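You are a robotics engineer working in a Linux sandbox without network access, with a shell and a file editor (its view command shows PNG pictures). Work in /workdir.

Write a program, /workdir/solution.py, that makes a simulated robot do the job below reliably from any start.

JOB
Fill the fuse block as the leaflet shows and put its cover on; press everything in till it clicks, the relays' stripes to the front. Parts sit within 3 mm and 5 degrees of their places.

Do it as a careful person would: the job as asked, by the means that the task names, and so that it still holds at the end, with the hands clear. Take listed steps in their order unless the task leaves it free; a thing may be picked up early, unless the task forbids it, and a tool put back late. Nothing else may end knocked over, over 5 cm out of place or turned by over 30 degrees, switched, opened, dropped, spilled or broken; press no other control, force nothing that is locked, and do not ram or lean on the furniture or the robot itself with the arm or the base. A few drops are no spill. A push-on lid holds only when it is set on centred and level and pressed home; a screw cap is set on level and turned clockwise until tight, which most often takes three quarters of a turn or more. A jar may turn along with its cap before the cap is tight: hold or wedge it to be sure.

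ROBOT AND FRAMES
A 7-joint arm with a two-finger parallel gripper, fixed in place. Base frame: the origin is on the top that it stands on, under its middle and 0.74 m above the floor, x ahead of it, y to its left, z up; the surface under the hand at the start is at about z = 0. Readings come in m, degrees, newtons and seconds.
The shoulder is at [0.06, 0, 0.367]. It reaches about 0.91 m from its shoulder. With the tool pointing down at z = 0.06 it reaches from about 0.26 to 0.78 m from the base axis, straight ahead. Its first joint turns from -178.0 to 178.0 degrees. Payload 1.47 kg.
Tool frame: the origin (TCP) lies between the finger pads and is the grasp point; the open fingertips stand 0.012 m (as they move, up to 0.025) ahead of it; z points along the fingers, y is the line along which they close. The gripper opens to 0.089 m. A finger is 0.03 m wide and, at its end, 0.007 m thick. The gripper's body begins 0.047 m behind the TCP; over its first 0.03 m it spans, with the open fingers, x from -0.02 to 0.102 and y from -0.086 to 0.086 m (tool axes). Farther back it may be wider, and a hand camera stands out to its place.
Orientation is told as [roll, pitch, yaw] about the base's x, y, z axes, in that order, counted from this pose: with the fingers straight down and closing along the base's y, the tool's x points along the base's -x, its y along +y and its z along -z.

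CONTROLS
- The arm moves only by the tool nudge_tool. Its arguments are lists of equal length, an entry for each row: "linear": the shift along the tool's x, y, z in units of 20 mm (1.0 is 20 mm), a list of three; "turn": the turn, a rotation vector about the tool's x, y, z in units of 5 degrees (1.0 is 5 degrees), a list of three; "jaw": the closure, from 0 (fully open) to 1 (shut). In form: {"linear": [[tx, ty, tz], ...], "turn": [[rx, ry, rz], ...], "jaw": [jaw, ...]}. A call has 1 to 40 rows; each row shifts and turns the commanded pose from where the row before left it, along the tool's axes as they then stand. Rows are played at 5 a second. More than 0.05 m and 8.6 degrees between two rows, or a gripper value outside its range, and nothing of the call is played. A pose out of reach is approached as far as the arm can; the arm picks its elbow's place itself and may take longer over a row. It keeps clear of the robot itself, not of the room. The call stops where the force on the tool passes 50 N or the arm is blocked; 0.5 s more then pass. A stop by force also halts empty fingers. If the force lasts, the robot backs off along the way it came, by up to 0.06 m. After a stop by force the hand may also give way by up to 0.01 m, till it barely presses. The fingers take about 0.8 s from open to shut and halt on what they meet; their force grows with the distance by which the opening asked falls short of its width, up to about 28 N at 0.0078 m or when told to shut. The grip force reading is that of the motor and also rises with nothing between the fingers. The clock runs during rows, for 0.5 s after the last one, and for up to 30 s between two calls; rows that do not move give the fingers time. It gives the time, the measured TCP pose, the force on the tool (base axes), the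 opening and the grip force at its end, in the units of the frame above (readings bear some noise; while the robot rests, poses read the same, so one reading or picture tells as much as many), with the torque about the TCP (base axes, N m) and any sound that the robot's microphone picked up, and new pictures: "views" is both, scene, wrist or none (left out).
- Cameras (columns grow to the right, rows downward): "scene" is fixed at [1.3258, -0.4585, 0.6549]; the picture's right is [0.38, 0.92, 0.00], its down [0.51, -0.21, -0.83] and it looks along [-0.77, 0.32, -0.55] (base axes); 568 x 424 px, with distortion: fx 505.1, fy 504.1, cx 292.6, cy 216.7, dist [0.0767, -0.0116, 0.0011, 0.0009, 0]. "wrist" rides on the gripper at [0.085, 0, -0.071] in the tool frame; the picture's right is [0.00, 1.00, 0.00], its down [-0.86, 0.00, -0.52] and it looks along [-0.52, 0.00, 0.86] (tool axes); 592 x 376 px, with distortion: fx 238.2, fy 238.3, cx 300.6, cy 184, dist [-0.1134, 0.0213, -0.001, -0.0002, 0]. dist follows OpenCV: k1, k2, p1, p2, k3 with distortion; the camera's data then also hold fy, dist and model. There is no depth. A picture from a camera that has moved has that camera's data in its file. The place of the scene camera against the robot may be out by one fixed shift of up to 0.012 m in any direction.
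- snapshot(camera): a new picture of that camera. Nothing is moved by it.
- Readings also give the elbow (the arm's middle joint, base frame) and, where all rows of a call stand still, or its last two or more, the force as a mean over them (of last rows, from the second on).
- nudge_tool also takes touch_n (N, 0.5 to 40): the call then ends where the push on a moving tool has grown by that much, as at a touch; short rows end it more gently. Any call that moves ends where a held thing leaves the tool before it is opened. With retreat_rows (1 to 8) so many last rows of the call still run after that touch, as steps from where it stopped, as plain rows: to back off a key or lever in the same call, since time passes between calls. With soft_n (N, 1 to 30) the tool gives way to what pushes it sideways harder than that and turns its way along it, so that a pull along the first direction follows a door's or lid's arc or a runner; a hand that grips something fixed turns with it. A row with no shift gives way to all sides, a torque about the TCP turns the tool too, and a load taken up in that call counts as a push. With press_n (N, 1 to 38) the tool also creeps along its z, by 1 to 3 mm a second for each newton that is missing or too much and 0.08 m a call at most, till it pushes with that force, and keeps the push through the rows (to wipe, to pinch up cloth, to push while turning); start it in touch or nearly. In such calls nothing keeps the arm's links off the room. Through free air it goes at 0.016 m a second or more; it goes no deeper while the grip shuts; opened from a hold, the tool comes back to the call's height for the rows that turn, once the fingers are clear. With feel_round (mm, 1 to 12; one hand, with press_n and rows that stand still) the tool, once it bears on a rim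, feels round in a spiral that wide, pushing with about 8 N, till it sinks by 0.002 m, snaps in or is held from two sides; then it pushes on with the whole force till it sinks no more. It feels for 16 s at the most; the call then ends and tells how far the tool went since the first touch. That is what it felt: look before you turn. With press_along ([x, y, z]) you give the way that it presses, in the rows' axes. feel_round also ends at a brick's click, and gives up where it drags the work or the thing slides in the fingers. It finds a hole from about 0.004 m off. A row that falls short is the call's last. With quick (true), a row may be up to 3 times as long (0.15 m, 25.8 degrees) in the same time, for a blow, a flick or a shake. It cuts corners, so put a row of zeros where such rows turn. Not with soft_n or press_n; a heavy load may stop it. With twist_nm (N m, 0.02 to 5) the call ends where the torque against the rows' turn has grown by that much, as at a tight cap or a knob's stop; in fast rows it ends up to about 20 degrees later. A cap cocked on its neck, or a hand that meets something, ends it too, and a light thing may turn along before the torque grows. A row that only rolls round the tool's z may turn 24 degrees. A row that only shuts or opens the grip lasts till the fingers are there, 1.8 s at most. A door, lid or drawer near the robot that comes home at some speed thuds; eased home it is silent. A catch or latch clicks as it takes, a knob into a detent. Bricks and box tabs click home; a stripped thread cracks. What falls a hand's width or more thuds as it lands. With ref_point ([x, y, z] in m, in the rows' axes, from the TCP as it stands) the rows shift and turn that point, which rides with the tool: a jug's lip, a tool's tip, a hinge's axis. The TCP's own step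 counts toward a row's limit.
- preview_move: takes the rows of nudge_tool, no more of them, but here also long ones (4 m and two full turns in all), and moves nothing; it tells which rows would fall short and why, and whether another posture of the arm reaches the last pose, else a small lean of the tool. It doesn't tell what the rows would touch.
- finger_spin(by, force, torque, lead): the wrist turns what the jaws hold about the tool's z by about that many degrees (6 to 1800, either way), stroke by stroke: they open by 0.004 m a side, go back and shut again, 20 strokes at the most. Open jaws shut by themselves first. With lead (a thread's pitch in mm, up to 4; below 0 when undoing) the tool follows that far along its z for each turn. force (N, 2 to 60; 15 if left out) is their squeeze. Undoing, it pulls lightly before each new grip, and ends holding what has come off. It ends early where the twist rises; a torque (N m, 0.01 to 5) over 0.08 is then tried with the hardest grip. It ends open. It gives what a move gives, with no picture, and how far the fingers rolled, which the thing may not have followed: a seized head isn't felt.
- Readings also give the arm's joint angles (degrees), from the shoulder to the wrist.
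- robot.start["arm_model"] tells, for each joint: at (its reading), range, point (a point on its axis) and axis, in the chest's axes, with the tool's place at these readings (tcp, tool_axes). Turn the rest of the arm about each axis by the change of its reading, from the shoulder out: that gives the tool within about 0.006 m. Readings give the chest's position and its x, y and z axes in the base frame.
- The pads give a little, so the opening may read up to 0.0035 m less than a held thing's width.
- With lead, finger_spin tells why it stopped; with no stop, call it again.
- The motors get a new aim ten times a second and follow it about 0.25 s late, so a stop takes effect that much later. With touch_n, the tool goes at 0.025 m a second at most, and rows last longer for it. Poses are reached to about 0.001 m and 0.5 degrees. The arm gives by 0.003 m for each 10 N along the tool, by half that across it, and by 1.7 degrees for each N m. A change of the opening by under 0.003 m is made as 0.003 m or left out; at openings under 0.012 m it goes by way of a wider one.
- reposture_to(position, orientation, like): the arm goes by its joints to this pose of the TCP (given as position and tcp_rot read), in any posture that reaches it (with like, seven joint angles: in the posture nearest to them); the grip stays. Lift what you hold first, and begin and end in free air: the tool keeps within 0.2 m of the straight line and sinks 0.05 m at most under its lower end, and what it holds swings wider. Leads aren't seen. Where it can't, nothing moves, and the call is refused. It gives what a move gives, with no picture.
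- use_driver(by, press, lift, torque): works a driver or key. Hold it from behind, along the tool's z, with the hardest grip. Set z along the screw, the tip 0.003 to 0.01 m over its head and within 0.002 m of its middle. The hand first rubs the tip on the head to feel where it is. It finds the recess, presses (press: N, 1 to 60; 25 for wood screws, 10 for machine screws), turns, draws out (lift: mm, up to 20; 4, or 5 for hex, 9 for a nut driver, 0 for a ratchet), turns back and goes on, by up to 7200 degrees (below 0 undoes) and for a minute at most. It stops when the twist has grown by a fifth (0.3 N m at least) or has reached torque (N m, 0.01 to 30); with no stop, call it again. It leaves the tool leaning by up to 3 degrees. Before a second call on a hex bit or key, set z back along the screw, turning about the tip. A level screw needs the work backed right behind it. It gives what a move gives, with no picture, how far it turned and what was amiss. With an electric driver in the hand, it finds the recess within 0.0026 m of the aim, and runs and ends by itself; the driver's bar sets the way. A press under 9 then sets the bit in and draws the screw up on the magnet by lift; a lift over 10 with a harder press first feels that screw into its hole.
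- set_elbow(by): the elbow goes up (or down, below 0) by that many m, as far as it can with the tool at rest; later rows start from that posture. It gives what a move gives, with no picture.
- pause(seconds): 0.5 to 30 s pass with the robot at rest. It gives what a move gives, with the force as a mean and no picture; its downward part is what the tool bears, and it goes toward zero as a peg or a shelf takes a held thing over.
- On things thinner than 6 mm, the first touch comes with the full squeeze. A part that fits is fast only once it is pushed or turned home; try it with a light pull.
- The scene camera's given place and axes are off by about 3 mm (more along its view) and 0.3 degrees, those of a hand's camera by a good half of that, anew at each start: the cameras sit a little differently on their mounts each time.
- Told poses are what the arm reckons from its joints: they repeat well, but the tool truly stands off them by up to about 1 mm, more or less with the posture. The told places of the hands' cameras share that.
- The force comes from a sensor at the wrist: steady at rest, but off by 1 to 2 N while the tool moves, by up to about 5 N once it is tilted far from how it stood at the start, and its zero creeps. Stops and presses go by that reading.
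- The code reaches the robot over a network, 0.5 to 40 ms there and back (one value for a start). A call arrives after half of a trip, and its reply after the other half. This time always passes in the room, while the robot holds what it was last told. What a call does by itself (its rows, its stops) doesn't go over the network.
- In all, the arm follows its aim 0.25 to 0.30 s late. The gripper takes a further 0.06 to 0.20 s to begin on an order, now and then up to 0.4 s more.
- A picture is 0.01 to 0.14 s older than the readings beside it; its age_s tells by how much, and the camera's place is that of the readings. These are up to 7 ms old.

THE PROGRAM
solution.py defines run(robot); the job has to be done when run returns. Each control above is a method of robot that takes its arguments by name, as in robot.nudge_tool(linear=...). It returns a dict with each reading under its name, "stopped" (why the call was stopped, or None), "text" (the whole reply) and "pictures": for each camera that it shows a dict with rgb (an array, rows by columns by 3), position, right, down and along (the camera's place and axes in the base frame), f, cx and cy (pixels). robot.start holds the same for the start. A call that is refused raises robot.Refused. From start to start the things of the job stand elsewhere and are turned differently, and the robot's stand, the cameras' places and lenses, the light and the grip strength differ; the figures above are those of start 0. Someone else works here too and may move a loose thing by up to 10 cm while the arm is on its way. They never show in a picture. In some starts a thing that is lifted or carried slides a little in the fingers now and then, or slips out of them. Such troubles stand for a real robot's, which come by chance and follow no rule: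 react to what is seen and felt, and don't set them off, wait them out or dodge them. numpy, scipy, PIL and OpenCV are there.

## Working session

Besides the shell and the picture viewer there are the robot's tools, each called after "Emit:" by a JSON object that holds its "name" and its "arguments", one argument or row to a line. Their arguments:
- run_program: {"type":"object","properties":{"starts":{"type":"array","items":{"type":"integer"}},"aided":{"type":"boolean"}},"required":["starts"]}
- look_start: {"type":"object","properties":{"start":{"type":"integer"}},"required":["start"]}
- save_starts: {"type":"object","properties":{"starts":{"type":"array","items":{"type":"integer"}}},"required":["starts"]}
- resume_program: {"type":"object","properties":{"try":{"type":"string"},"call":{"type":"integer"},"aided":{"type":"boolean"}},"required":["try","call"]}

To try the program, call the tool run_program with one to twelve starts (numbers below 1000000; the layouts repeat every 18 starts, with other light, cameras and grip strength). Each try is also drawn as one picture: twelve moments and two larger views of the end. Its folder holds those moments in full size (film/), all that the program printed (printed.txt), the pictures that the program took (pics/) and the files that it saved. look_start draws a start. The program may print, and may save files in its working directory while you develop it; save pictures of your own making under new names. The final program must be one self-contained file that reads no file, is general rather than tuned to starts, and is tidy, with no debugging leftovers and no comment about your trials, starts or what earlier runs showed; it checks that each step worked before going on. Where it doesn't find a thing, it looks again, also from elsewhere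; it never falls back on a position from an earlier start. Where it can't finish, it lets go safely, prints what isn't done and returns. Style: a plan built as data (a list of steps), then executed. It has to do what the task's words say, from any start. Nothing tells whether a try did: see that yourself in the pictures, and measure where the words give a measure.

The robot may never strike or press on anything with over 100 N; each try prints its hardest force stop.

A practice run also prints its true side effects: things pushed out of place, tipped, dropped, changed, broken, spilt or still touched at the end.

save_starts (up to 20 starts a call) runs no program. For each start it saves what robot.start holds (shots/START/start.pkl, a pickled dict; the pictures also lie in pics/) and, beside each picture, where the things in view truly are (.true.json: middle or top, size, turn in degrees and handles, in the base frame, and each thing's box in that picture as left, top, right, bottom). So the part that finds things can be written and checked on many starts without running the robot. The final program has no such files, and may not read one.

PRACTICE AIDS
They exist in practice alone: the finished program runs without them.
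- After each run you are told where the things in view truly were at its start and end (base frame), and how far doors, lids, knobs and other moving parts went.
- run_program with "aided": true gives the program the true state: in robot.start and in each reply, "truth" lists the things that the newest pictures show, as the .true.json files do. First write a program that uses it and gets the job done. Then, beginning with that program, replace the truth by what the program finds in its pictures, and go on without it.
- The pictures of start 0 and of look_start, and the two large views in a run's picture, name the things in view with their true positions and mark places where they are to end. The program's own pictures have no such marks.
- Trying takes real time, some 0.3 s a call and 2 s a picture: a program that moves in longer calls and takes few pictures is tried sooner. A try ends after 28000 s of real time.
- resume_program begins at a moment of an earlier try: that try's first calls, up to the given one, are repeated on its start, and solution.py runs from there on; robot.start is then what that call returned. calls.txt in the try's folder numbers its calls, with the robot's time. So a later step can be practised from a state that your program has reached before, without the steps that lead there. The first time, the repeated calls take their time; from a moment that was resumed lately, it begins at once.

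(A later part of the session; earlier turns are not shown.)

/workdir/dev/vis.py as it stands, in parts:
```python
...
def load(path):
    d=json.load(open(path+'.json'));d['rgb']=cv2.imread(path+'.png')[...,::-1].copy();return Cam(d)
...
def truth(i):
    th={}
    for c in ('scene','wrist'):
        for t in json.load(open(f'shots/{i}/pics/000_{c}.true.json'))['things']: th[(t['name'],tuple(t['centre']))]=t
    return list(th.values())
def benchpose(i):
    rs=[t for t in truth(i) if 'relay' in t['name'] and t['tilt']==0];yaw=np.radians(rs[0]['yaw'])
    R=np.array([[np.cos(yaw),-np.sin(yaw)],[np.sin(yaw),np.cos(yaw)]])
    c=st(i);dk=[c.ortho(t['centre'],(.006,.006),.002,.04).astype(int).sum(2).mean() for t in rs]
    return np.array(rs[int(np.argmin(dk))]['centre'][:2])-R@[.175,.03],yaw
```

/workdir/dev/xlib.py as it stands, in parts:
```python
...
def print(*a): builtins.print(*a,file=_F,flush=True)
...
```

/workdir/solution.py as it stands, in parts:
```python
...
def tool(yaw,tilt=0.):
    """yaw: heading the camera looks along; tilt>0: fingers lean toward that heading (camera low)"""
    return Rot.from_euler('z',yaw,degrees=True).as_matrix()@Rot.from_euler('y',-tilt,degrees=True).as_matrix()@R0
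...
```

View /workdir/v/a.png

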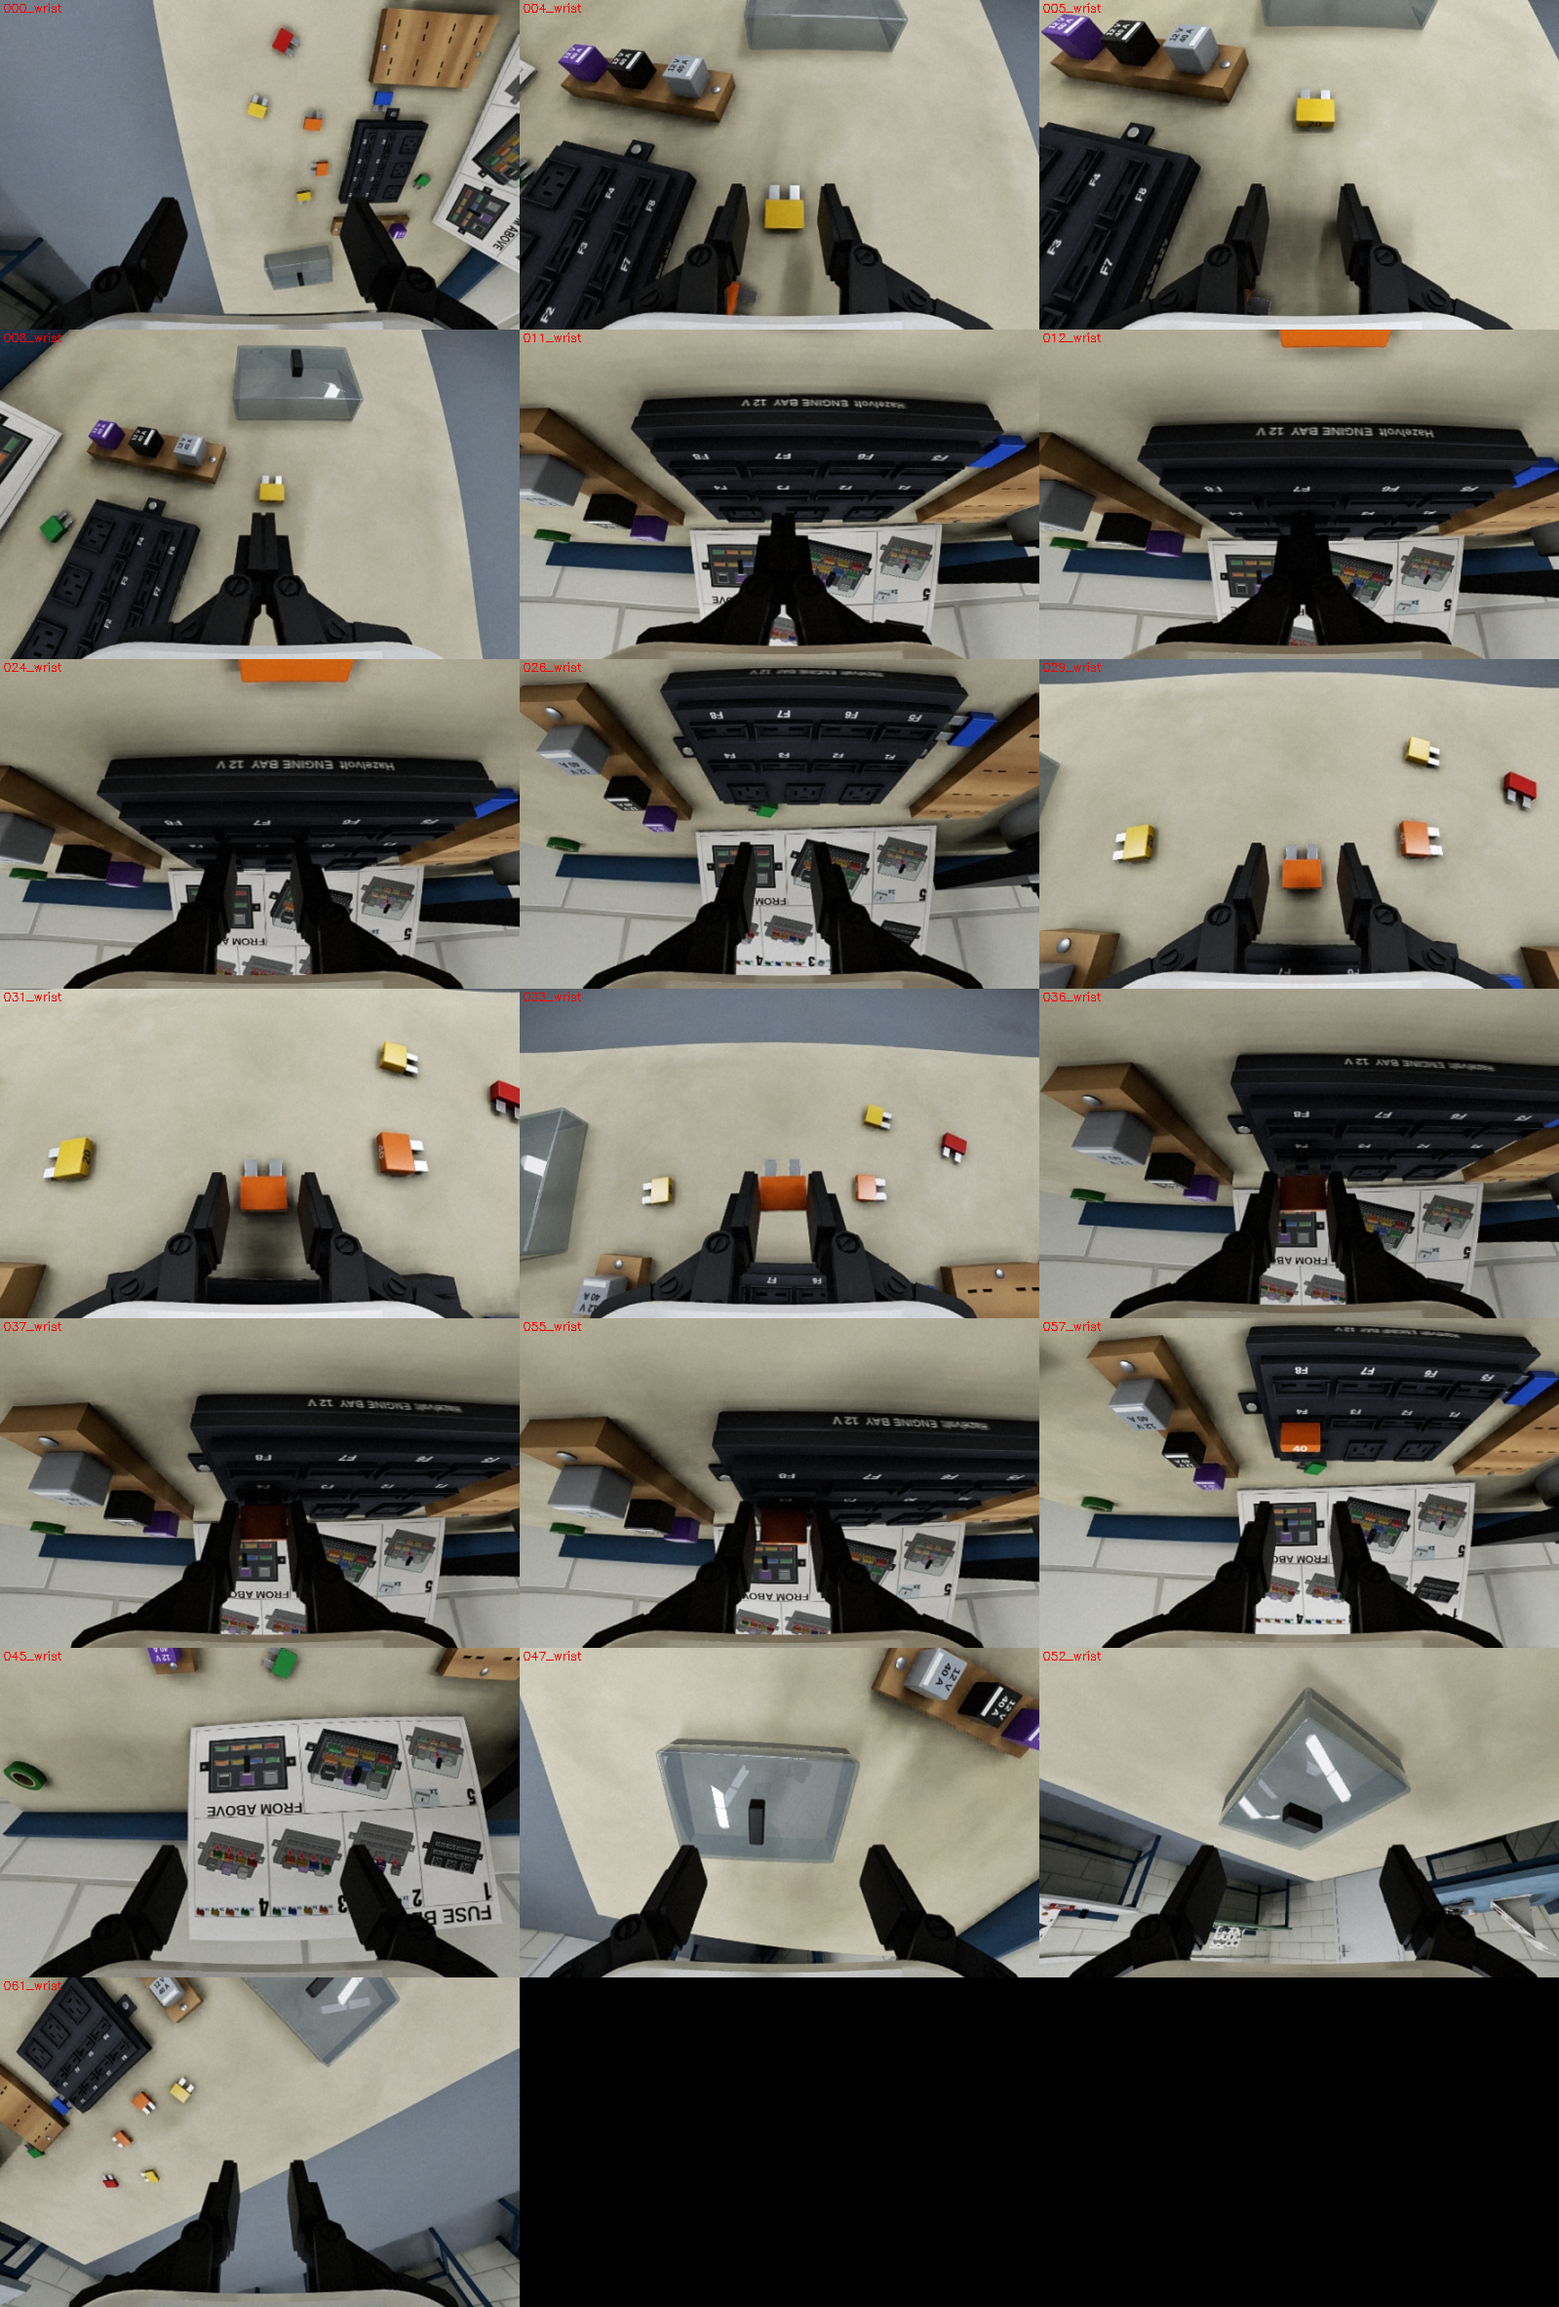

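```bash
cd /workdir; python3 - <<'E'
import sys;sys.path.insert(0,'dev')
from vis import *
for i in range(18):
    c,y=benchpose(i);R=np.array([[np.cos(y),-np.sin(y)],[np.sin(y),np.cos(y)]])
    s=pickle.load(open(f'shots/{i}/start.pkl','rb'))
    o=[]
    for t in truth(i):
        if t['tilt']==0 and 'relay' in t['name']: continue
        p=R.T@(np.array(t['centre'][:2])-c)*1e3
        o.append('%s(%d,%d,%d)'%(t['name'].split()[-1][0],p[0],p[1],(t['yaw']-np.degrees(y)+180)%360-180)+('^%d'%(t['foot_top_z'][1]*1e3) if t['name']=='blade fuse' and t['foot_top_z'][1]>0.0095 else ''))
    print(i,'base',np.round(R.T@-c*1e3),'hand',np.round(R.T@(np.array(s['position'][:2])-c)*1e3),round(s['position'][2]*1e3),' '.join(o))
print(s['pictures']['wrist']['right'],s['pictures']['wrist']['position'],s['pictures']['wrist'].keys())
E
```

```text
0 base [-500.  100.] hand [-249. -278.] 289 f(-236,-156,10) f(-117,7,-26)^17 f(-341,130,-9) f(-24,84,-106) f(41,143,-14) f(-64,-143,43) f(69,-128,41) f(-72,137,-49) r(253,-9,122) c(375,87,83)
1 base [ 350. -250.] hand [-179. -180.] 314 f(-181,-156,49) f(117,51,-136) f(-32,-154,-118) f(-114,105,118) f(-182,184,-49) f(29,-90,88) f(-312,-88,14) f(-235,-101,-80) r(113,-185,172) c(356,-16,-115)
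2 base [-550.   50.] hand [-100.  203.] 317 f(-6,103,112) f(-96,98,-107) f(-57,-225,-124) f(-173,158,66) f(-293,169,7) f(-6,-132,179) f(91,-124,-117) f(113,-17,0)^13 r(48,-207,60) r(105,79,176) c(356,-9,146) l(-15,307,-1)
3 base [-500.   50.] hand [-60. 190.] 291 f(-172,146,-105) f(-333,44,-147) f(-242,190,12) f(-203,-106,-112) f(62,-128,-90) f(-77,108,-113) f(-62,-129,7) f(22,122,-154) r(88,110,-165) c(347,2,108) l(23,295,-4)
4 base [-500.  150.] hand [-101.  315.] 342 f(77,126,64) f(80,-105,-1) f(-97,108,55) f(-60,-106,-24) f(-183,-109,166) f(-351,-120,110) f(-326,-13,-42) f(-222,235,172) r(148,-181,-32) c(314,-6,-72) l(42,305,0)
5 base [-500.  100.] hand [-101.  105.] 337 f(-269,-91,-103) f(-99,-138,16) f(-119,-17,-172)^16 f(-39,114,158) f(-311,214,119) f(17,132,76) f(-103,109,81) f(98,113,3) r(93,-95,37) c(328,-19,158) l(-7,294,-6)
6 base [ 350. -250.] hand [168. 191.] 304 f(-192,-110,-31) f(-368,-19,169) f(-36,153,79) f(-306,109,-137) f(-126,-73,67) f(-110,31,-24)^13 f(20,139,-93) f(-126,93,-113) r(157,-149,90) r(143,138,-110) c(362,10,-133) l(32,296,-2)
7 base [-450.  100.] hand [-131. -230.] 282 f(48,117,-114) f(-125,-26,89) f(-113,-240,71) f(11,-121,-179) f(-211,-195,-27) f(86,-143,-77) f(-90,-144,85) f(-295,-40,-16) c(338,-132,103)
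8 base [-500.  150.] hand [-38. 131.] 297 f(5,-166,84) f(72,-135,-14) f(-184,-157,28) f(-228,188,157) f(-340,24,143) f(-56,-174,-14) f(20,111,87) f(-66,-107,-160) c(332,-162,-1) l(138,263,-1)
9 base [-450.  -50.] hand [ 36. 172.] 247 f(105,140,-30) f(-136,6,152) f(-274,-201,33) f(-124,-161,11) f(-83,128,-22) f(-68,-140,56) f(-177,145,-59) f(22,-130,76) r(101,-138,174) c(369,89,32) l(35,295,0)
10 base [ 350. -250.] hand [-105. -148.] 347 f(84,116,58) f(-170,-202,-153) f(-68,-104,-175) f(-319,44,-127) f(1,93,-76) f(-109,150,81) f(-225,-145,-15) f(106,-102,25) r(164,143,159) c(373,64,-83)
11 base [ 350. -250.] hand [ -86. -216.] 294 f(-319,31,-174) f(-243,236,38) f(-291,-121,-19) f(-5,96,-130) f(-112,-82,168) f(1,-139,94) f(-226,-118,60) f(-67,115,162) r(254,-6,177) c(422,-11,164)
12 base [-450. -250.] hand [  80. -185.] 347 f(-349,162,76) f(28,135,84) f(-67,-143,-59) f(-36,113,-48) f(-124,-21,89)^14 f(91,105,-79) f(-108,155,152) f(-195,-213,63) r(123,-156,33) c(326,-101,-85)
13 base [-550.  100.] hand [-88.  80.] 291 f(-51,-121,-140) f(-92,-212,102) f(-17,132,148) f(-168,-192,-179) f(-328,30,-10) f(25,-163,-141) f(106,146,-170) f(-195,238,145) r(113,-112,-31) r(242,137,96) c(354,21,-178) l(107,300,-1)
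14 base [ 350. -250.] hand [255. 107.] 332 f(-242,-136,-119) f(3,155,-57) f(-107,107,126) f(-111,179,-178) f(-46,-124,133) f(-307,-61,1) f(-311,69,113) f(-191,162,22) r(117,157,78) c(345,-14,-37) l(17,312,0)
15 base [-450.   99.] hand [ 58. 260.] 283 f(-30,143,10) f(-94,97,-91) f(-312,-138,-63) f(-145,-126,149) f(-117,146,-170) f(-112,-21,-31) f(-221,180,-6) f(-86,-193,-26) r(76,-137,-169) c(356,-15,-24) l(90,286,-2)
16 base [-550.  100.] hand [ -95. -113.] 344 f(12,138,3) f(-133,17,-129) f(-59,-228,118) f(-335,-103,86) f(-9,-135,163) f(-147,140,16) f(-133,-158,42) f(-118,-71,139) c(344,72,-69)
17 base [ 250. -250.] hand [-171.   -6.] 287 f(-189,-200,-161) f(-197,143,18) f(-132,72,-44) f(-380,-4,55) f(-294,4,-14) f(-55,121,-70) f(-338,-84,-98) f(-279,170,-98) c(386,90,-82) l(-19,276,0)
[-0.0035  1.      0.0033] [0.1589 0.4214 0.3569] dict_keys(['position', 'right', 'down', 'along', 'f', 'cx', 'cy', 'fy', 'dist', 'model', 'age_s', 'rgb'])
```

```bash
mkdir -p /workdir/src; cd /workdir
cat > src/1_geometry.py <<'E'
"""Fills a fuse block as its leaflet shows and puts the cover on.

Lengths are in millimetres and angles in degrees. A pose is a 4 x 4 matrix in the base frame.
The bench frame has its origin under the block's middle, x to the right and y to the back.
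"""
import itertools
from dataclasses import dataclass, field

import cv2
import numpy as np
from scipy.optimize import least_squares, linear_sum_assignment, minimize
from scipy.spatial.transform import Rotation


class Trouble(Exception):
    """A step did not work out."""


# ---------------------------------------------------------------- geometry

X, Y, Z = np.eye(3)
CORNERS = np.array(list(itertools.product((-1, 1), repeat=3)), float)
FINGERS_DOWN = np.diag([-1.0, 1.0, -1.0])


def rot(axis, angle):
    """Rotation matrices about axis 0, 1 or 2, for one angle or an array of them."""
    angle = np.radians(angle)
    i, j = (axis + 1) % 3, (axis + 2) % 3
    matrix = np.zeros(np.shape(angle) + (3, 3))
    matrix[..., axis, axis] = 1
    matrix[..., i, i] = matrix[..., j, j] = np.cos(angle)
    matrix[..., j, i] = np.sin(angle)
    matrix[..., i, j] = -np.sin(angle)
    return matrix


def frame(place=(0, 0, 0), axes=np.eye(3)):
    pose = np.eye(4)
    pose[:3, :3], pose[:3, 3] = axes, place
    return pose


def level(x, y, z=0.0, yaw=0.0):
    return frame((x, y, z), rot(2, yaw))


def nudged(pose, change):
    """The pose shifted and turned along its own axes by six numbers."""
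    return pose @ frame(change[:3], Rotation.from_rotvec(np.radians(change[3:])).as_matrix())


def moved(pose, shift):
    return frame(pose[:3, 3] + shift, pose[:3, :3])


def inverse(pose):
    return frame(-pose[:3, 3] @ pose[:3, :3], pose[:3, :3].T)


def apply(pose, points):
    return np.asarray(points, float) @ pose[:3, :3].T + pose[:3, 3]


def apart(a, b):
    return float(np.linalg.norm(a[:3, 3] - b[:3, 3]))


def turn_between(a, b):
    return np.degrees(Rotation.from_matrix(a[:3, :3].T @ b[:3, :3]).as_rotvec())


def heading_of(vector):
    return float(np.degrees(np.arctan2(vector[1], vector[0])))


def tool_axes(heading, lean=0.0):
    """Fingers down with the camera looking along the heading; lean tips the fingers that way."""
    return rot(2, heading) @ rot(1, -lean) @ FINGERS_DOWN


def grid(*values):
    return np.array(list(itertools.product(*values)), float)


@dataclass(eq=False)
class Box:
    pose: np.ndarray
    half: tuple
    rounding: float = 0.0

    def at(self, pose):
        return Box(pose @ self.pose, self.half, self.rounding)

    def corners(self, extra=0.0):
        return apply(self.pose, CORNERS * (np.array(self.half) + self.rounding + extra))

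    def shell(self, spacing):
        """Points spread over the box's faces."""
        points = grid(*(np.linspace(-1, 1, 2 + int(2 * h / spacing)) for h in self.half))
        return apply(self.pose, points[np.abs(points).max(1) > 0.999] * self.half)


def slab(x, y, z):
    """A box from its ranges along the three axes."""
    ranges = np.array([x, y, z], float)
    return Box(frame(ranges.mean(1)), tuple(np.ptp(ranges, axis=1) / 2))


def post(x, y, top, radius):
    return Box(frame((x, y, 0)), (0, 0, top), radius)


def balls_of(points, radius=0.0):
    return np.column_stack([points, np.full(len(points), radius)])


def carry(pose, balls):
    return np.column_stack([apply(pose, balls[:, :3]), balls[:, 3]])


class Obstacles:
    """Boxes that tell how far a set of balls (x, y, z, radius) stays clear of them."""

    def __init__(self, boxes):
        self.axes = np.array([box.pose[:3, :3] for box in boxes])
        self.middles = np.array([box.pose[:3, 3] for box in boxes])
        self.halves = np.array([box.half for box in boxes])
        self.roundings = np.array([box.rounding for box in boxes])
        corners = np.array([box.corners() for box in boxes])
        self.low, self.high = corners.min(1), corners.max(1)

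    def gaps(self, balls, horizon=30.0):
        points, radii = balls[:, :3], balls[:, 3:]
        near = ((self.high > (points - radii).min(0) - horizon)
                & (self.low < (points + radii).max(0) + horizon)).all(1)
        if not near.any():
            return np.full(len(balls), horizon)
        beyond = np.abs((points - self.middles[near, None]) @ self.axes[near]) - self.halves[near, None]
        distance = np.linalg.norm(np.maximum(beyond, 0), axis=2) + np.minimum(beyond.max(2), 0)
        return np.minimum((distance - self.roundings[near, None]).min(0) - radii[:, 0], horizon)

    def gap(self, balls, horizon=30.0):
        return self.gaps(balls, horizon).min()


E
cat > src/2_models.py <<'E'
# ---------------------------------------------------------------- the things of the job

@dataclass(eq=False)
class Kind:
    """A part in its own frame: the origin is in the piece that is gripped, and z points up when it is seated."""
    name: str
    body: Box
    below: Box
    seat_z: float
    turns: tuple

    @property
    def half(self):
        return np.array(self.body.half)

    def boxes(self, pose):
        return [self.body.at(pose), self.below.at(pose)]

    def resting_z(self, axes):
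        return -min(box.corners()[:, 2].min() for box in self.boxes(frame(axes=axes)))


FUSE = Kind('fuse', slab((-14.6, 14.6), (-4.45, 4.45), (-10.8, 10.8)),
            slab((-12.3, 12.3), (-0.5, 0.5), (-23.5, -10.8)), 38.8, (0, 180))
RELAY = Kind('relay', slab((-14, 14), (-14, 14), (-12.5, 12.5)),
             slab((-9, 9), (-11, 9), (-23.5, -12.5)), 40.5, (0,))
COVER = Kind('cover', slab((-6, 6), (-20, 20), (-9.5, 9.5)),
             slab((-88, 88), (-62, 62), (-50.5, -9.5)), 68.5, (0, 180))
KIND_OF = {'red': FUSE, 'orange': FUSE, 'yellow': FUSE, 'green': FUSE, 'blue': FUSE,
           'purple': RELAY, 'grey': RELAY, 'black': RELAY, 'clear': COVER}
LYING, INVERTED = rot(0, 90), rot(0, 180)


@dataclass(frozen=True)
class Socket:
    name: str
    kind: Kind
    x: float
    y: float


RELAY_SOCKETS = [Socket(f'R{i + 1}', RELAY, 54 * (i - 1), 36) for i in range(3)]
FUSE_SOCKETS = [Socket(f'F{i + 1}', FUSE, 40 * (i % 4 - 1.5), -6 - 36 * (i // 4)) for i in range(8)]
SOCKETS = RELAY_SOCKETS + FUSE_SOCKETS
COVER_SEAT = Socket('block', COVER, 0, 0)

DECK_Z, HOLDER_Z = 28.0, 18.0
BLOCK = [slab((-91, 91), (-65.5, 65.5), (0, 18)), slab((-84, 84), (-58, 58), (0, DECK_Z))]
TABS = slab((-110, 110), (-10, 10), (0, 7))
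COLLARS = ([slab((-78, 78), (y - 7.6, y + 7.6), (0, 32)) for y in (-6, -42)]
           + [slab((-71.5, 71.5), (18.7, 53.3), (0, 32))])
FUSE_HOLDER = slab((-262, -158), (-58, 118), (0, HOLDER_Z))
RELAY_HOLDER = slab((151, 199), (-65, 125), (0, HOLDER_Z))
RELAY_RACK = [(175, -32), (175, 30), (175, 92)]
FIXTURES = BLOCK + COLLARS + [TABS, FUSE_HOLDER, RELAY_HOLDER]
WALL = slab((-1500, 1500), (415, 600), (0, 1500))
WORK_AREA = slab((-520, 600), (-390, 330), (-50, 300))

LEAFLET_SIZE, LEAFLET_SLOPE = (420, 297), 63.2
LEAFLET_ROOM = slab((-260, 360), (140, 420), (0, 270))

TABLE = slab((-2000, 2000), (-2000, 2000), (-200, 0))
STAND = [slab((-135, 137), (-128, 215), (70, 100)), post(0, 0, 10, 90),
         post(60, 0, 300, 66), post(-105, 175, 1200, 28)]


@dataclass(eq=False)
class Part:
    colour: str
    pose: np.ndarray
    seen_from: float = np.inf
    seated: bool = False

    @property
    def kind(self):
        return KIND_OF[self.colour]

    @property
    def place(self):
        return self.pose[:3, 3]

    def boxes(self):
        return self.kind.boxes(self.pose)


def rest_of(pose):
    """How a part rests. The frame of a lying part is always chosen with y up."""
    return 'standing' if pose[2, 2] > 0.7 else 'inverted' if pose[2, 2] < -0.7 else 'lying'


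@dataclass
class World:
    """What is known about the table."""
    bench: np.ndarray = None
    leaflet: np.ndarray = None
    parts: list = field(default_factory=list)

    def fixtures(self):
        return [] if self.bench is None else [box.at(self.bench) for box in FIXTURES]

    def furniture(self):
        if self.bench is None:
            return STAND + [slab((-2000, 2000), (-2000, 2000), (0, 270))]
        if self.leaflet is None:
            return STAND + [WALL.at(self.bench), LEAFLET_ROOM.at(self.bench)]
        width, height = LEAFLET_SIZE
        sheet = slab((-width / 2, width / 2), (0, height), (-2, 0)).at(self.leaflet @ frame(axes=rot(0, LEAFLET_SLOPE)))
        prop = slab((-width / 2, width / 2), (45, 200), (0, 80)).at(self.leaflet)
        return STAND + [WALL.at(self.bench), Box(sheet.pose, sheet.half, 4.0), prop]

    def boxes(self, without=None):
        loose = [box for part in self.parts if part is not without for box in part.boxes()]
        return self.furniture() + self.fixtures() + loose

    def seats(self, socket):
        return [self.bench @ level(socket.x, socket.y, socket.kind.seat_z, turn) for turn in socket.kind.turns]


# ---------------------------------------------------------------- the robot's shape and joints

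FULL_OPENING = 89.0
SHOULDER = np.array([60.0, 0.0, 367.0])
LINKS = np.array([[0, 0, 0], [0, 0, 0], [52.5, 0, 293], [-77.5, 0, 342.5], [0, 0, 0], [-76, 0, 97], [0, 0, 150]])
JOINT_LOW = np.array([-172, -112, -170, 33, -168, -88, -163.0])
JOINT_HIGH = np.array([172, 114, 170, 174, 168, 168, 163.0])
FLIP = np.array([-1.0, -1.0, 1.0])
PALM = np.array([[0, 22, -95, 42], [0, -22, -95, 42], [0, 0, -135, 48], [0, 24, -68, 26], [0, -24, -68, 26],
                 [-35, 15, -107, 30], [-35, -15, -107, 30], [90.7, 0, -80, 23], [62, 0, -105, 20]], float)


def tip_z(opening):
    """How far the fingertips stand ahead of the TCP."""
    return np.sqrt(55.0 ** 2 - (opening / 2 - 9) ** 2) - 29.2


def hand_balls(opening):
    finger = np.vstack([balls_of(grid(np.linspace(-15, 15, 7), (0, 7), (0, -5, -10))),
                        balls_of(grid(np.linspace(-15, 15, 5), (0, 13), (-15, -24, -33))),
                        balls_of(grid((-8, 8), (11,), (-46,)), 14), balls_of(grid((-8, 8), (25,), (-61,)), 17)])
    finger += (0, opening / 2, tip_z(opening), 0)
    return np.vstack([finger, finger * (1, -1, 1, 1), PALM])


def forward(joints):
    """Axes and origins of the seven links, and the tool's pose."""
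    axes, place, links = np.eye(3), SHOULDER, []
    for i, angle in enumerate(joints):
        axes = axes @ rot(2 - i % 2, angle)
        links.append((axes, place))
        place = place + axes @ LINKS[i]
    return links, frame(place, axes * FLIP)


def arm_balls(links):
    """Balls round the upper arm and forearm, and balls round the wrist."""
    (upper, shoulder), (fore, elbow), (wrist_axes, wrist) = links[2], links[3], links[5]
    limb = [shoulder + upper @ p for p in ((0, 0, 150), (0, 0, 220), LINKS[2])]
    limb += [elbow + fore @ p for p in ((-60, 0, 70), (-77.5, 0, 150), (-77.5, 0, 230))]
    joint = [wrist, wrist + wrist_axes @ (-76, 0, 10), wrist + wrist_axes @ (-76, 0, 60)]
    return balls_of(limb, 72), np.column_stack([joint, (76, 56, 48)])


def postures(pose):
    """All sets of joint angles that reach a pose, sampled along the last joint."""
    a, b = LINKS[2], LINKS[3]
    q7 = np.arange(JOINT_LOW[6], JOINT_HIGH[6], 2.0)
    axes6 = (pose[:3, :3] * FLIP) @ rot(2, -q7)
    back = SHOULDER - (pose[:3, 3] - LINKS[6, 2] * pose[:3, 2] - axes6 @ LINKS[5])
    bend = ((back ** 2).sum(1) - a @ a - b @ b) / (2 * np.linalg.norm(a) * np.linalg.norm(b))
    found = []
    with np.errstate(invalid='ignore'):
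        q4 = np.degrees(np.arctan2(a[0], a[2]) - np.arctan2(b[0], b[2]) + np.arccos(bend))
        in4, in6 = -(rot(1, -q4) @ a + b), np.einsum('nji,nj->ni', axes6, back)
        spread = np.arccos(in4[:, 2] / np.hypot(in6[:, 0], in6[:, 2]))
        for wrist_side in (1, -1):
            q6 = np.degrees(wrist_side * spread - np.arctan2(in6[:, 0], in6[:, 2]))
            in5 = np.einsum('nij,nj->ni', rot(1, q6), in6)
            q5 = np.degrees(np.arctan2(0, in4[:, 0]) - np.arctan2(in5[:, 1], in5[:, 0]))
            axes3 = axes6 @ rot(1, -q6) @ rot(2, -q5) @ rot(1, -q4)
            for side in (1, -1):
                q1 = np.degrees(np.arctan2(side * axes3[:, 1, 2], side * axes3[:, 0, 2]))
                q2 = np.degrees(side * np.arccos(axes3[:, 2, 2]))
                q3 = np.degrees(np.arctan2(side * axes3[:, 2, 1], -side * axes3[:, 2, 0]))
                found.append(np.column_stack([q1, q2, q3, q4, q5, q6, q7]))
        joints = (np.vstack(found) + 180) % 360 - 180
        return joints[((joints >= JOINT_LOW) & (joints <= JOINT_HIGH)).all(1)]


def awkwardness(joints):
    """Low for an elbow that is up and joints that are far from their limits."""
    room = np.minimum(joints - JOINT_LOW, JOINT_HIGH - joints)
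    return ((joints[..., 2] / 45) ** 2 + 0.25 * (joints[..., 4] / 60) ** 2 + 0.4 * (joints[..., 5] < 0)
            + (np.maximum(0, 1 - room / 12) ** 2).sum(-1))


E
cat > src/3_planner.py <<'E'
# ---------------------------------------------------------------- planning

CARRY_Z = 78.0


@dataclass(eq=False)
class Grasp:
    tool: np.ndarray
    width: float
    cost: float


@dataclass(eq=False)
class Reach:
    """A tool pose, and the pose in free air from which it is approached in a straight line."""
    pose: np.ndarray
    hover: np.ndarray
    joints: np.ndarray
    opening: float
    cost: float


@dataclass(eq=False)
class Transfer:
    grasp: Grasp
    pick: Reach
    put: Reach
    goal: np.ndarray
    final: bool = False


def grasps(kind, up, widths, leans, offsets, heights):
    """Grasps of a resting part, as tool poses in its frame, with the best first.

    widths maps each closing axis to a cost. A positive lean puts the camera low. The fingertips' leading corner
    stands by the offset ahead of the part's middle, and by the height over the underside of its body.
    """
    found = []
    for (axis, axis_cost), sign, (lean, lean_cost), offset, height in itertools.product(
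            widths.items(), (1, -1), leans.items(), offsets, heights):
        across = sign * np.eye(3)[axis]
        ahead = np.cross(across, up)
        axes = np.column_stack([ahead, across, up]) @ tool_axes(0, lean)
        span = np.ptp(np.vstack([box.corners() for box in kind.boxes(np.eye(4))[:2 if axis == 2 else 1]])[:, axis])
        middle = (kind.half[axis] - span / 2) * np.eye(3)[axis]
        tip = tip_z(span)
        lead, low = (axes @ (15 * share, 0, tip) for share in (np.clip(lean / 30, -1, 1), np.sign(lean)))
        place = (middle + ahead * (offset * (np.sign(lean) or 1) - lead @ ahead)
                 + up * (height - kind.half @ np.abs(up) - low @ up))
        cost = axis_cost + lean_cost + 0.1 * (offsets.index(offset) + heights.index(height))
        found.append(Grasp(frame(place, axes), span, cost))
    return sorted(found, key=lambda grasp: grasp.cost)


def either_way(costs):
    return {sign * lean: cost for lean, cost in costs.items() for sign in (1, -1)}


def toward_pins(found):
    return [grasp for grasp in found if grasp.tool[2, 2] < 0]


UPRIGHT_LEANS = either_way({0: 0, 15: 0.6, 30: 1.5})
LIFTING_LEANS = either_way({0: 0, 20: 0.2, 35: 0.4, 50: 0.6})
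# Grasps with which a part may be stood up or plugged in, and grasps that only serve to move it.
FIRM_GRASPS = {
    (FUSE, 'lying'): toward_pins(grasps(FUSE, Y, {0: 0}, {-55: 0, -48: 0.5, -62: 0.8, 40: 1.5}, (4, 7)[:0] or (-4, -7), (1.2,))),
    (FUSE, 'standing'): grasps(FUSE, Z, {1: 0, 0: 0.5}, UPRIGHT_LEANS, (0,), (10,)),
    (RELAY, 'lying'): toward_pins(grasps(RELAY, Y, {0: 0}, {-50: 0, -58: 0.3, -42: 0.5, 40: 1}, (-3, -7), (4, 9))),
    (RELAY, 'standing'): grasps(RELAY, Z, {0: 0, 1: 0.1}, UPRIGHT_LEANS, (0,), (8,)),
    (RELAY, 'inverted'): grasps(RELAY, -Z, {0: 0, 1: 0}, {-50: 0}, (-3,), (4,)),
    (COVER, 'standing'): grasps(COVER, Z, {0: 0, 1: 0.5}, UPRIGHT_LEANS, (0,), (2.5,)),
}
LOOSE_GRASPS = {
    (FUSE, 'lying'): grasps(FUSE, Y, {0: 0, 2: 0.8}, LIFTING_LEANS, (0, 6, -6, 13, -13), (1.2, 3)),
    (RELAY, 'lying'): grasps(RELAY, Y, {0: 0, 2: 1.5}, LIFTING_LEANS, (0, 7, -7, 14, -14), (6, 14)),
}


class Planner:
    """Finds postures, grasps and paths that keep clear of everything that is known."""

    def __init__(self, world, part=None):
        self.world, self.part = world, part
        self.things = Obstacles(world.boxes(without=part))
        self.everything = Obstacles(world.boxes(without=part) + [TABLE])
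        self.room = Obstacles([box for box in world.boxes() if box is not STAND[2]] + [TABLE])
        self.column = Obstacles(STAND[2:3])
        self.known = {}

    def arm_gap(self, joints):
        links, pose = forward(joints)
        limb, wrist = arm_balls(links)
        palm = carry(pose, PALM)
        own = np.linalg.norm(palm[:, None, :3] - limb[:, :3], axis=2) - palm[:, 3:] - 45
        return min(self.room.gap(np.vstack([limb, wrist])), self.column.gap(np.vstack([limb[2:], wrist])) + 15, own.min())

    def posture(self, pose, near=None):
        """The best collision-free joints for a pose; with near, only those close to these joints."""
        joints = postures(pose)
        if near is None:
            costs = awkwardness(joints)
        else:
            joints = joints[np.abs(joints - near).max(1) < 32]
            costs = ((joints - near) ** 2).sum(1)
        for i in np.argsort(costs)[:60:4]:
            if self.arm_gap(joints[i]) > 4:
                return joints[i]
        return None

    def reach(self, pose, opening, held=None, margin=1.5):
        """How to bring the hand to a pose, or None. held: balls of what it carries, in the tool frame."""
        hand = hand_balls(opening)
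        placed = carry(pose, hand)
        if (placed[:, 2] - placed[:, 3]).min() < -0.5 or self.things.gap(placed) < margin:
            return None
        load = hand if held is None else np.vstack([hand, held])
        rise = max(40.0, CARRY_Z - apply(pose, load[:, :3])[:, 2].min())
        backward = -pose[:3, 2] if held is None and -pose[2, 2] > 0.5 else None
        for way in (Z * rise, Z * rise / 2, None if backward is None else backward * 70):
            if way is None:
                continue
            hover = moved(pose, way)
            swept = np.vstack([carry(moved(pose, way * share), hand) for share in np.linspace(0.1, 1, 7)])
            if self.things.gap(swept) < margin or self.things.gap(carry(hover, load)) < 4:
                continue
            joints = self.posture(pose)
            if joints is None:
                return None
            above = self.posture(hover, near=joints)
            if above is not None:
                return Reach(pose, hover, above, opening, float(awkwardness(joints)))
        return None

    def pick(self, pose, grasp):
        for spare, cost in ((13, 0), (7, 0.7)):
            found = self.reach(pose @ grasp.tool, grasp.width + spare, margin=2.0)
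            if found:
                found.cost += cost
                return found
        return None

    def load(self, grasp):
        boxes = self.part.kind.boxes(inverse(grasp.tool))
        return balls_of(np.vstack([box.shell(max(box.half) * 0.7) for box in boxes]))

    def put(self, goal, grasp, spare):
        key = goal.tobytes(), grasp
        if key not in self.known:
            self.known[key] = self.reach(goal @ grasp.tool, grasp.width + spare, self.load(grasp), margin=1.0)
        return self.known[key]

    def best_transfer(self, pose, choices, goals, spare):
        """The cheapest way to bring the part from a pose to one of the goals in one grasp."""
        best, least = None, np.inf
        for grasp in choices:
            if grasp.cost >= least - 0.8:
                break
            key = pose.tobytes(), grasp, 'pick'
            if key not in self.known:
                self.known[key] = self.pick(pose, grasp)
            pick = self.known[key]
            for goal in goals if pick else ():
                put = self.put(goal, grasp, spare)
                if put and grasp.cost + pick.cost + put.cost < least:
                    best, least = Transfer(grasp, pick, put, goal), grasp.cost + pick.cost + put.cost
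        return best
E
cat > dev/off.py <<'E'
# offline worlds from the truth
import sys,pickle,json,time
sys.path.insert(0,'dev');sys.path.insert(0,'.')
import vis
from core import *
np.set_printoptions(precision=1,suppress=True,linewidth=170)
def world_of(i,flip=0):
    c,y=vis.benchpose(i);w=World(level(c[0]*1e3,c[1]*1e3,0,np.degrees(y)))
    w.leaflet=w.bench@level(30,195)
    cols=iter('red orange yellow green blue orange yellow green'.split());rc=iter(['grey','purple','black'])
    for t in vis.truth(i):
        p=np.array(t['centre'])*1e3
        if 'leaflet' in t['name']: w.leaflet=level(p[0],p[1],0,t['yaw'])@level(0,-100)
        elif 'cover' in t['name']: w.parts.append(Part('clear',level(p[0],p[1],50.5,t['yaw'])))
        elif 'relay' in t['name']:
            if t['tilt']==0: w.parts.append(Part(next(rc),level(p[0],p[1],30.5,t['yaw'])))
            else: w.parts.append(Part(next(rc),frame((p[0],p[1],14),rot(2,t['yaw']+90+flip)@LYING)@frame((0,0,5.5))))
        elif 'fuse' in t['name']:
            lean=np.degrees(np.arcsin((t['foot_top_z'][1]*1e3-9)/30))
            R=rot(2,t['yaw']+90+flip)@LYING
            w.parts.append(Part(next(cols),frame((p[0],p[1],max(4.45,p[2])),R)@frame((0,0,6.35))))
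    return w
E
cat > dev/build.sh <<'E'
#!/bin/sh
cd /workdir; cat src/[0-9]_*.py > core.py
if [ -n "$1" ]; then cat core.py "$@" > solution.py; fi
E
chmod +x dev/build.sh; dev/build.sh; cat > dev/p1.py <<'E'
from off import *
for i in range(18):
    w=world_of(i);f=[p for p in w.parts if p.kind is FUSE][0]
    w.parts=[f]+[Part('grey',w.seats(s)[0],seated=True) for s in RELAY_SOCKETS]
    out=[]
    for s in FUSE_SOCKETS:
        P=Planner(w,f);o=''
        for g in FIRM_GRASPS[FUSE,'lying']:
            for k,goal in enumerate(w.seats(s)):
                r=P.put(moved(goal,Z*6),g,4)
                if r:
                    side='f' if (inverse(w.bench)@r.pose)[1,2]>0 else 'b'
                    o+=' %s%.1f/%.1f'%(side,g.cost,r.cost)
        out.append(s.name+o);w.parts.append(Part('red',w.seats(s)[0],seated=True))
    print(i);print('  '+'\n  '.join(out[k] for k in ((0,3,4,7) if i in(0,1,6,11,17,12) else (7,))))
E
python3 dev/p1.py
```

```text
0
  F1 f0.0/0.1 f0.1/0.1 f0.6/0.1 f0.8/0.1 f0.9/0.1
  F4 f0.0/0.1 f0.1/0.1 f0.6/0.1 f0.8/0.1 f0.9/0.1
  F5 b0.0/0.4 f0.0/0.1 b0.1/0.4 f0.1/0.1 f0.5/0.1 f0.6/0.1 b0.8/0.3 f0.8/0.1 b0.9/0.3 f0.9/0.1
  F8 b0.0/0.2 f0.0/0.1 b0.1/0.2 f0.1/0.1 f0.5/0.1 f0.6/0.1 b0.8/0.2 f0.8/0.1 b0.9/0.2 f0.9/0.1
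1
  F1 f0.0/0.5 f0.1/0.5 f0.6/0.5 f0.8/0.4 f0.9/0.4
  F4 f0.6/0.7
  F5 b0.0/0.1 f0.0/0.4 b0.1/0.1 f0.1/0.4 f0.5/0.4 f0.6/0.5 b0.8/0.1 f0.8/0.4 b0.9/0.1 f0.9/0.4
  F8 b0.0/0.1 f0.0/0.8 b0.1/0.1 b0.8/0.1 f0.8/0.6 b0.9/0.1 f0.9/1.2
2
  F8 b0.0/0.2 f0.0/0.1 b0.1/0.2 f0.1/0.1 f0.5/0.1 f0.6/0.1 b0.8/0.1 f0.8/0.1 b0.9/0.1 f0.9/0.1
3
  F8 b0.0/0.2 f0.0/0.1 b0.1/0.2 f0.1/0.1 f0.5/0.1 f0.6/0.1 b0.8/0.2 f0.8/0.1 b0.9/0.2 f0.9/0.1
4
  F8 b0.0/0.3 f0.0/0.1 b0.1/0.3 f0.1/0.1 f0.5/0.1 f0.6/0.1 b0.8/0.2 f0.8/0.0 b0.9/0.2 f0.9/0.0
5
  F8 b0.0/0.2 f0.0/0.1 b0.1/0.2 f0.1/0.1 f0.5/0.1 f0.6/0.1 b0.8/0.2 f0.8/0.1 b0.9/0.2 f0.9/0.1
6
  F1 f0.0/0.6 f0.1/0.9 f0.6/1.1 f0.8/0.5 f0.9/0.5
  F4 f0.0/0.7 f0.1/0.7 f0.6/0.7 f0.8/0.7 f0.9/0.8
  F5 b0.0/0.1 f0.0/0.5 b0.1/0.1 f0.1/0.6 f0.5/0.7 f0.6/0.6 b0.8/0.0 f0.8/0.5 b0.9/0.0 f0.9/0.4
  F8 b0.0/0.0 f0.0/0.8 b0.1/0.0 f0.1/0.8 f0.5/0.8 f0.6/0.8 b0.8/0.0 b0.9/0.0 f0.9/0.8
7
  F8 b0.0/0.3 f0.0/0.1 b0.1/0.3 f0.1/0.1 f0.5/0.1 f0.6/0.1 b0.8/0.2 f0.8/0.1 b0.9/0.2 f0.9/0.1
8
  F8 b0.0/0.3 f0.0/0.1 b0.1/0.3 f0.1/0.1 f0.5/0.1 f0.6/0.1 b0.8/0.2 f0.8/0.0 b0.9/0.2 f0.9/0.0
9
  F8 b0.0/0.2 f0.0/0.2 b0.1/0.2 f0.1/0.2 f0.5/0.2 f0.6/0.2 b0.8/0.1 f0.8/0.1 b0.9/0.1 f0.9/0.1
10
  F8 b0.0/0.1 f0.0/0.8 b0.1/0.1 b0.8/0.1 f0.8/0.6 b0.9/0.1 f0.9/1.2
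11
  F1 f0.0/0.4 f0.1/0.4 f0.6/0.4 f0.8/0.3 f0.9/0.3
  F4 f0.0/1.5 f0.1/1.0 f0.6/1.2 f0.8/1.1 f0.9/0.6
  F5 b0.0/0.1 f0.0/0.3 b0.1/0.1 f0.1/0.3 f0.5/0.4 f0.6/0.4 b0.8/0.1 f0.8/0.3 b0.9/0.1 f0.9/0.3
  F8 b0.0/0.1 f0.0/0.5 b0.1/0.1 f0.1/0.6 f0.5/0.5 f0.6/0.7 b0.8/0.1 f0.8/0.6 b0.9/0.1 f0.9/0.5
12
  F1 f0.0/0.4 f0.1/0.4 f0.6/0.4 f0.8/0.3 f0.9/0.3
  F4 f0.0/0.2 f0.1/0.2 f0.6/0.3 f0.8/0.2 f0.9/0.2
  F5 b0.0/0.1 f0.0/0.4 b0.1/0.1 f0.1/0.3 f0.5/0.4 f0.6/0.4 b0.8/0.1 f0.8/0.3 b0.9/0.1 f0.9/0.3
  F8 b0.0/0.1 f0.0/0.2 b0.1/0.1 f0.1/0.2 f0.5/0.3 f0.6/0.3 b0.8/0.1 f0.8/0.2 b0.9/0.1 f0.9/0.2
13
  F8 b0.0/0.2 f0.0/0.1 b0.1/0.2 f0.1/0.1 f0.5/0.1 f0.6/0.1 b0.8/0.1 f0.8/0.1 b0.9/0.1 f0.9/0.1
14
  F8 b0.0/0.1 f0.0/0.8 b0.1/0.1 b0.8/0.1 f0.8/0.6 b0.9/0.1 f0.9/1.2
15
  F8 b0.0/0.3 f0.0/0.1 b0.1/0.3 f0.1/0.1 f0.5/0.1 f0.6/0.1 b0.8/0.2 f0.8/0.1 b0.9/0.2 f0.9/0.1
16
  F8 b0.0/0.2 f0.0/0.1 b0.1/0.2 f0.1/0.1 f0.5/0.1 f0.6/0.1 b0.8/0.1 f0.8/0.1 b0.9/0.1 f0.9/0.1
17
  F1 f0.0/0.7 f0.1/0.6 f0.6/0.6 f0.8/0.5 f0.9/0.7
  F4
  F5 b0.0/0.1 f0.0/0.5 b0.1/0.1 f0.1/0.5 f0.5/0.6 f0.6/0.5 b0.8/0.1 f0.8/0.4 b0.9/0.1 f0.9/0.5
  F8 b0.0/0.0 b0.1/0.0 b0.8/0.1 b0.9/0.1
```

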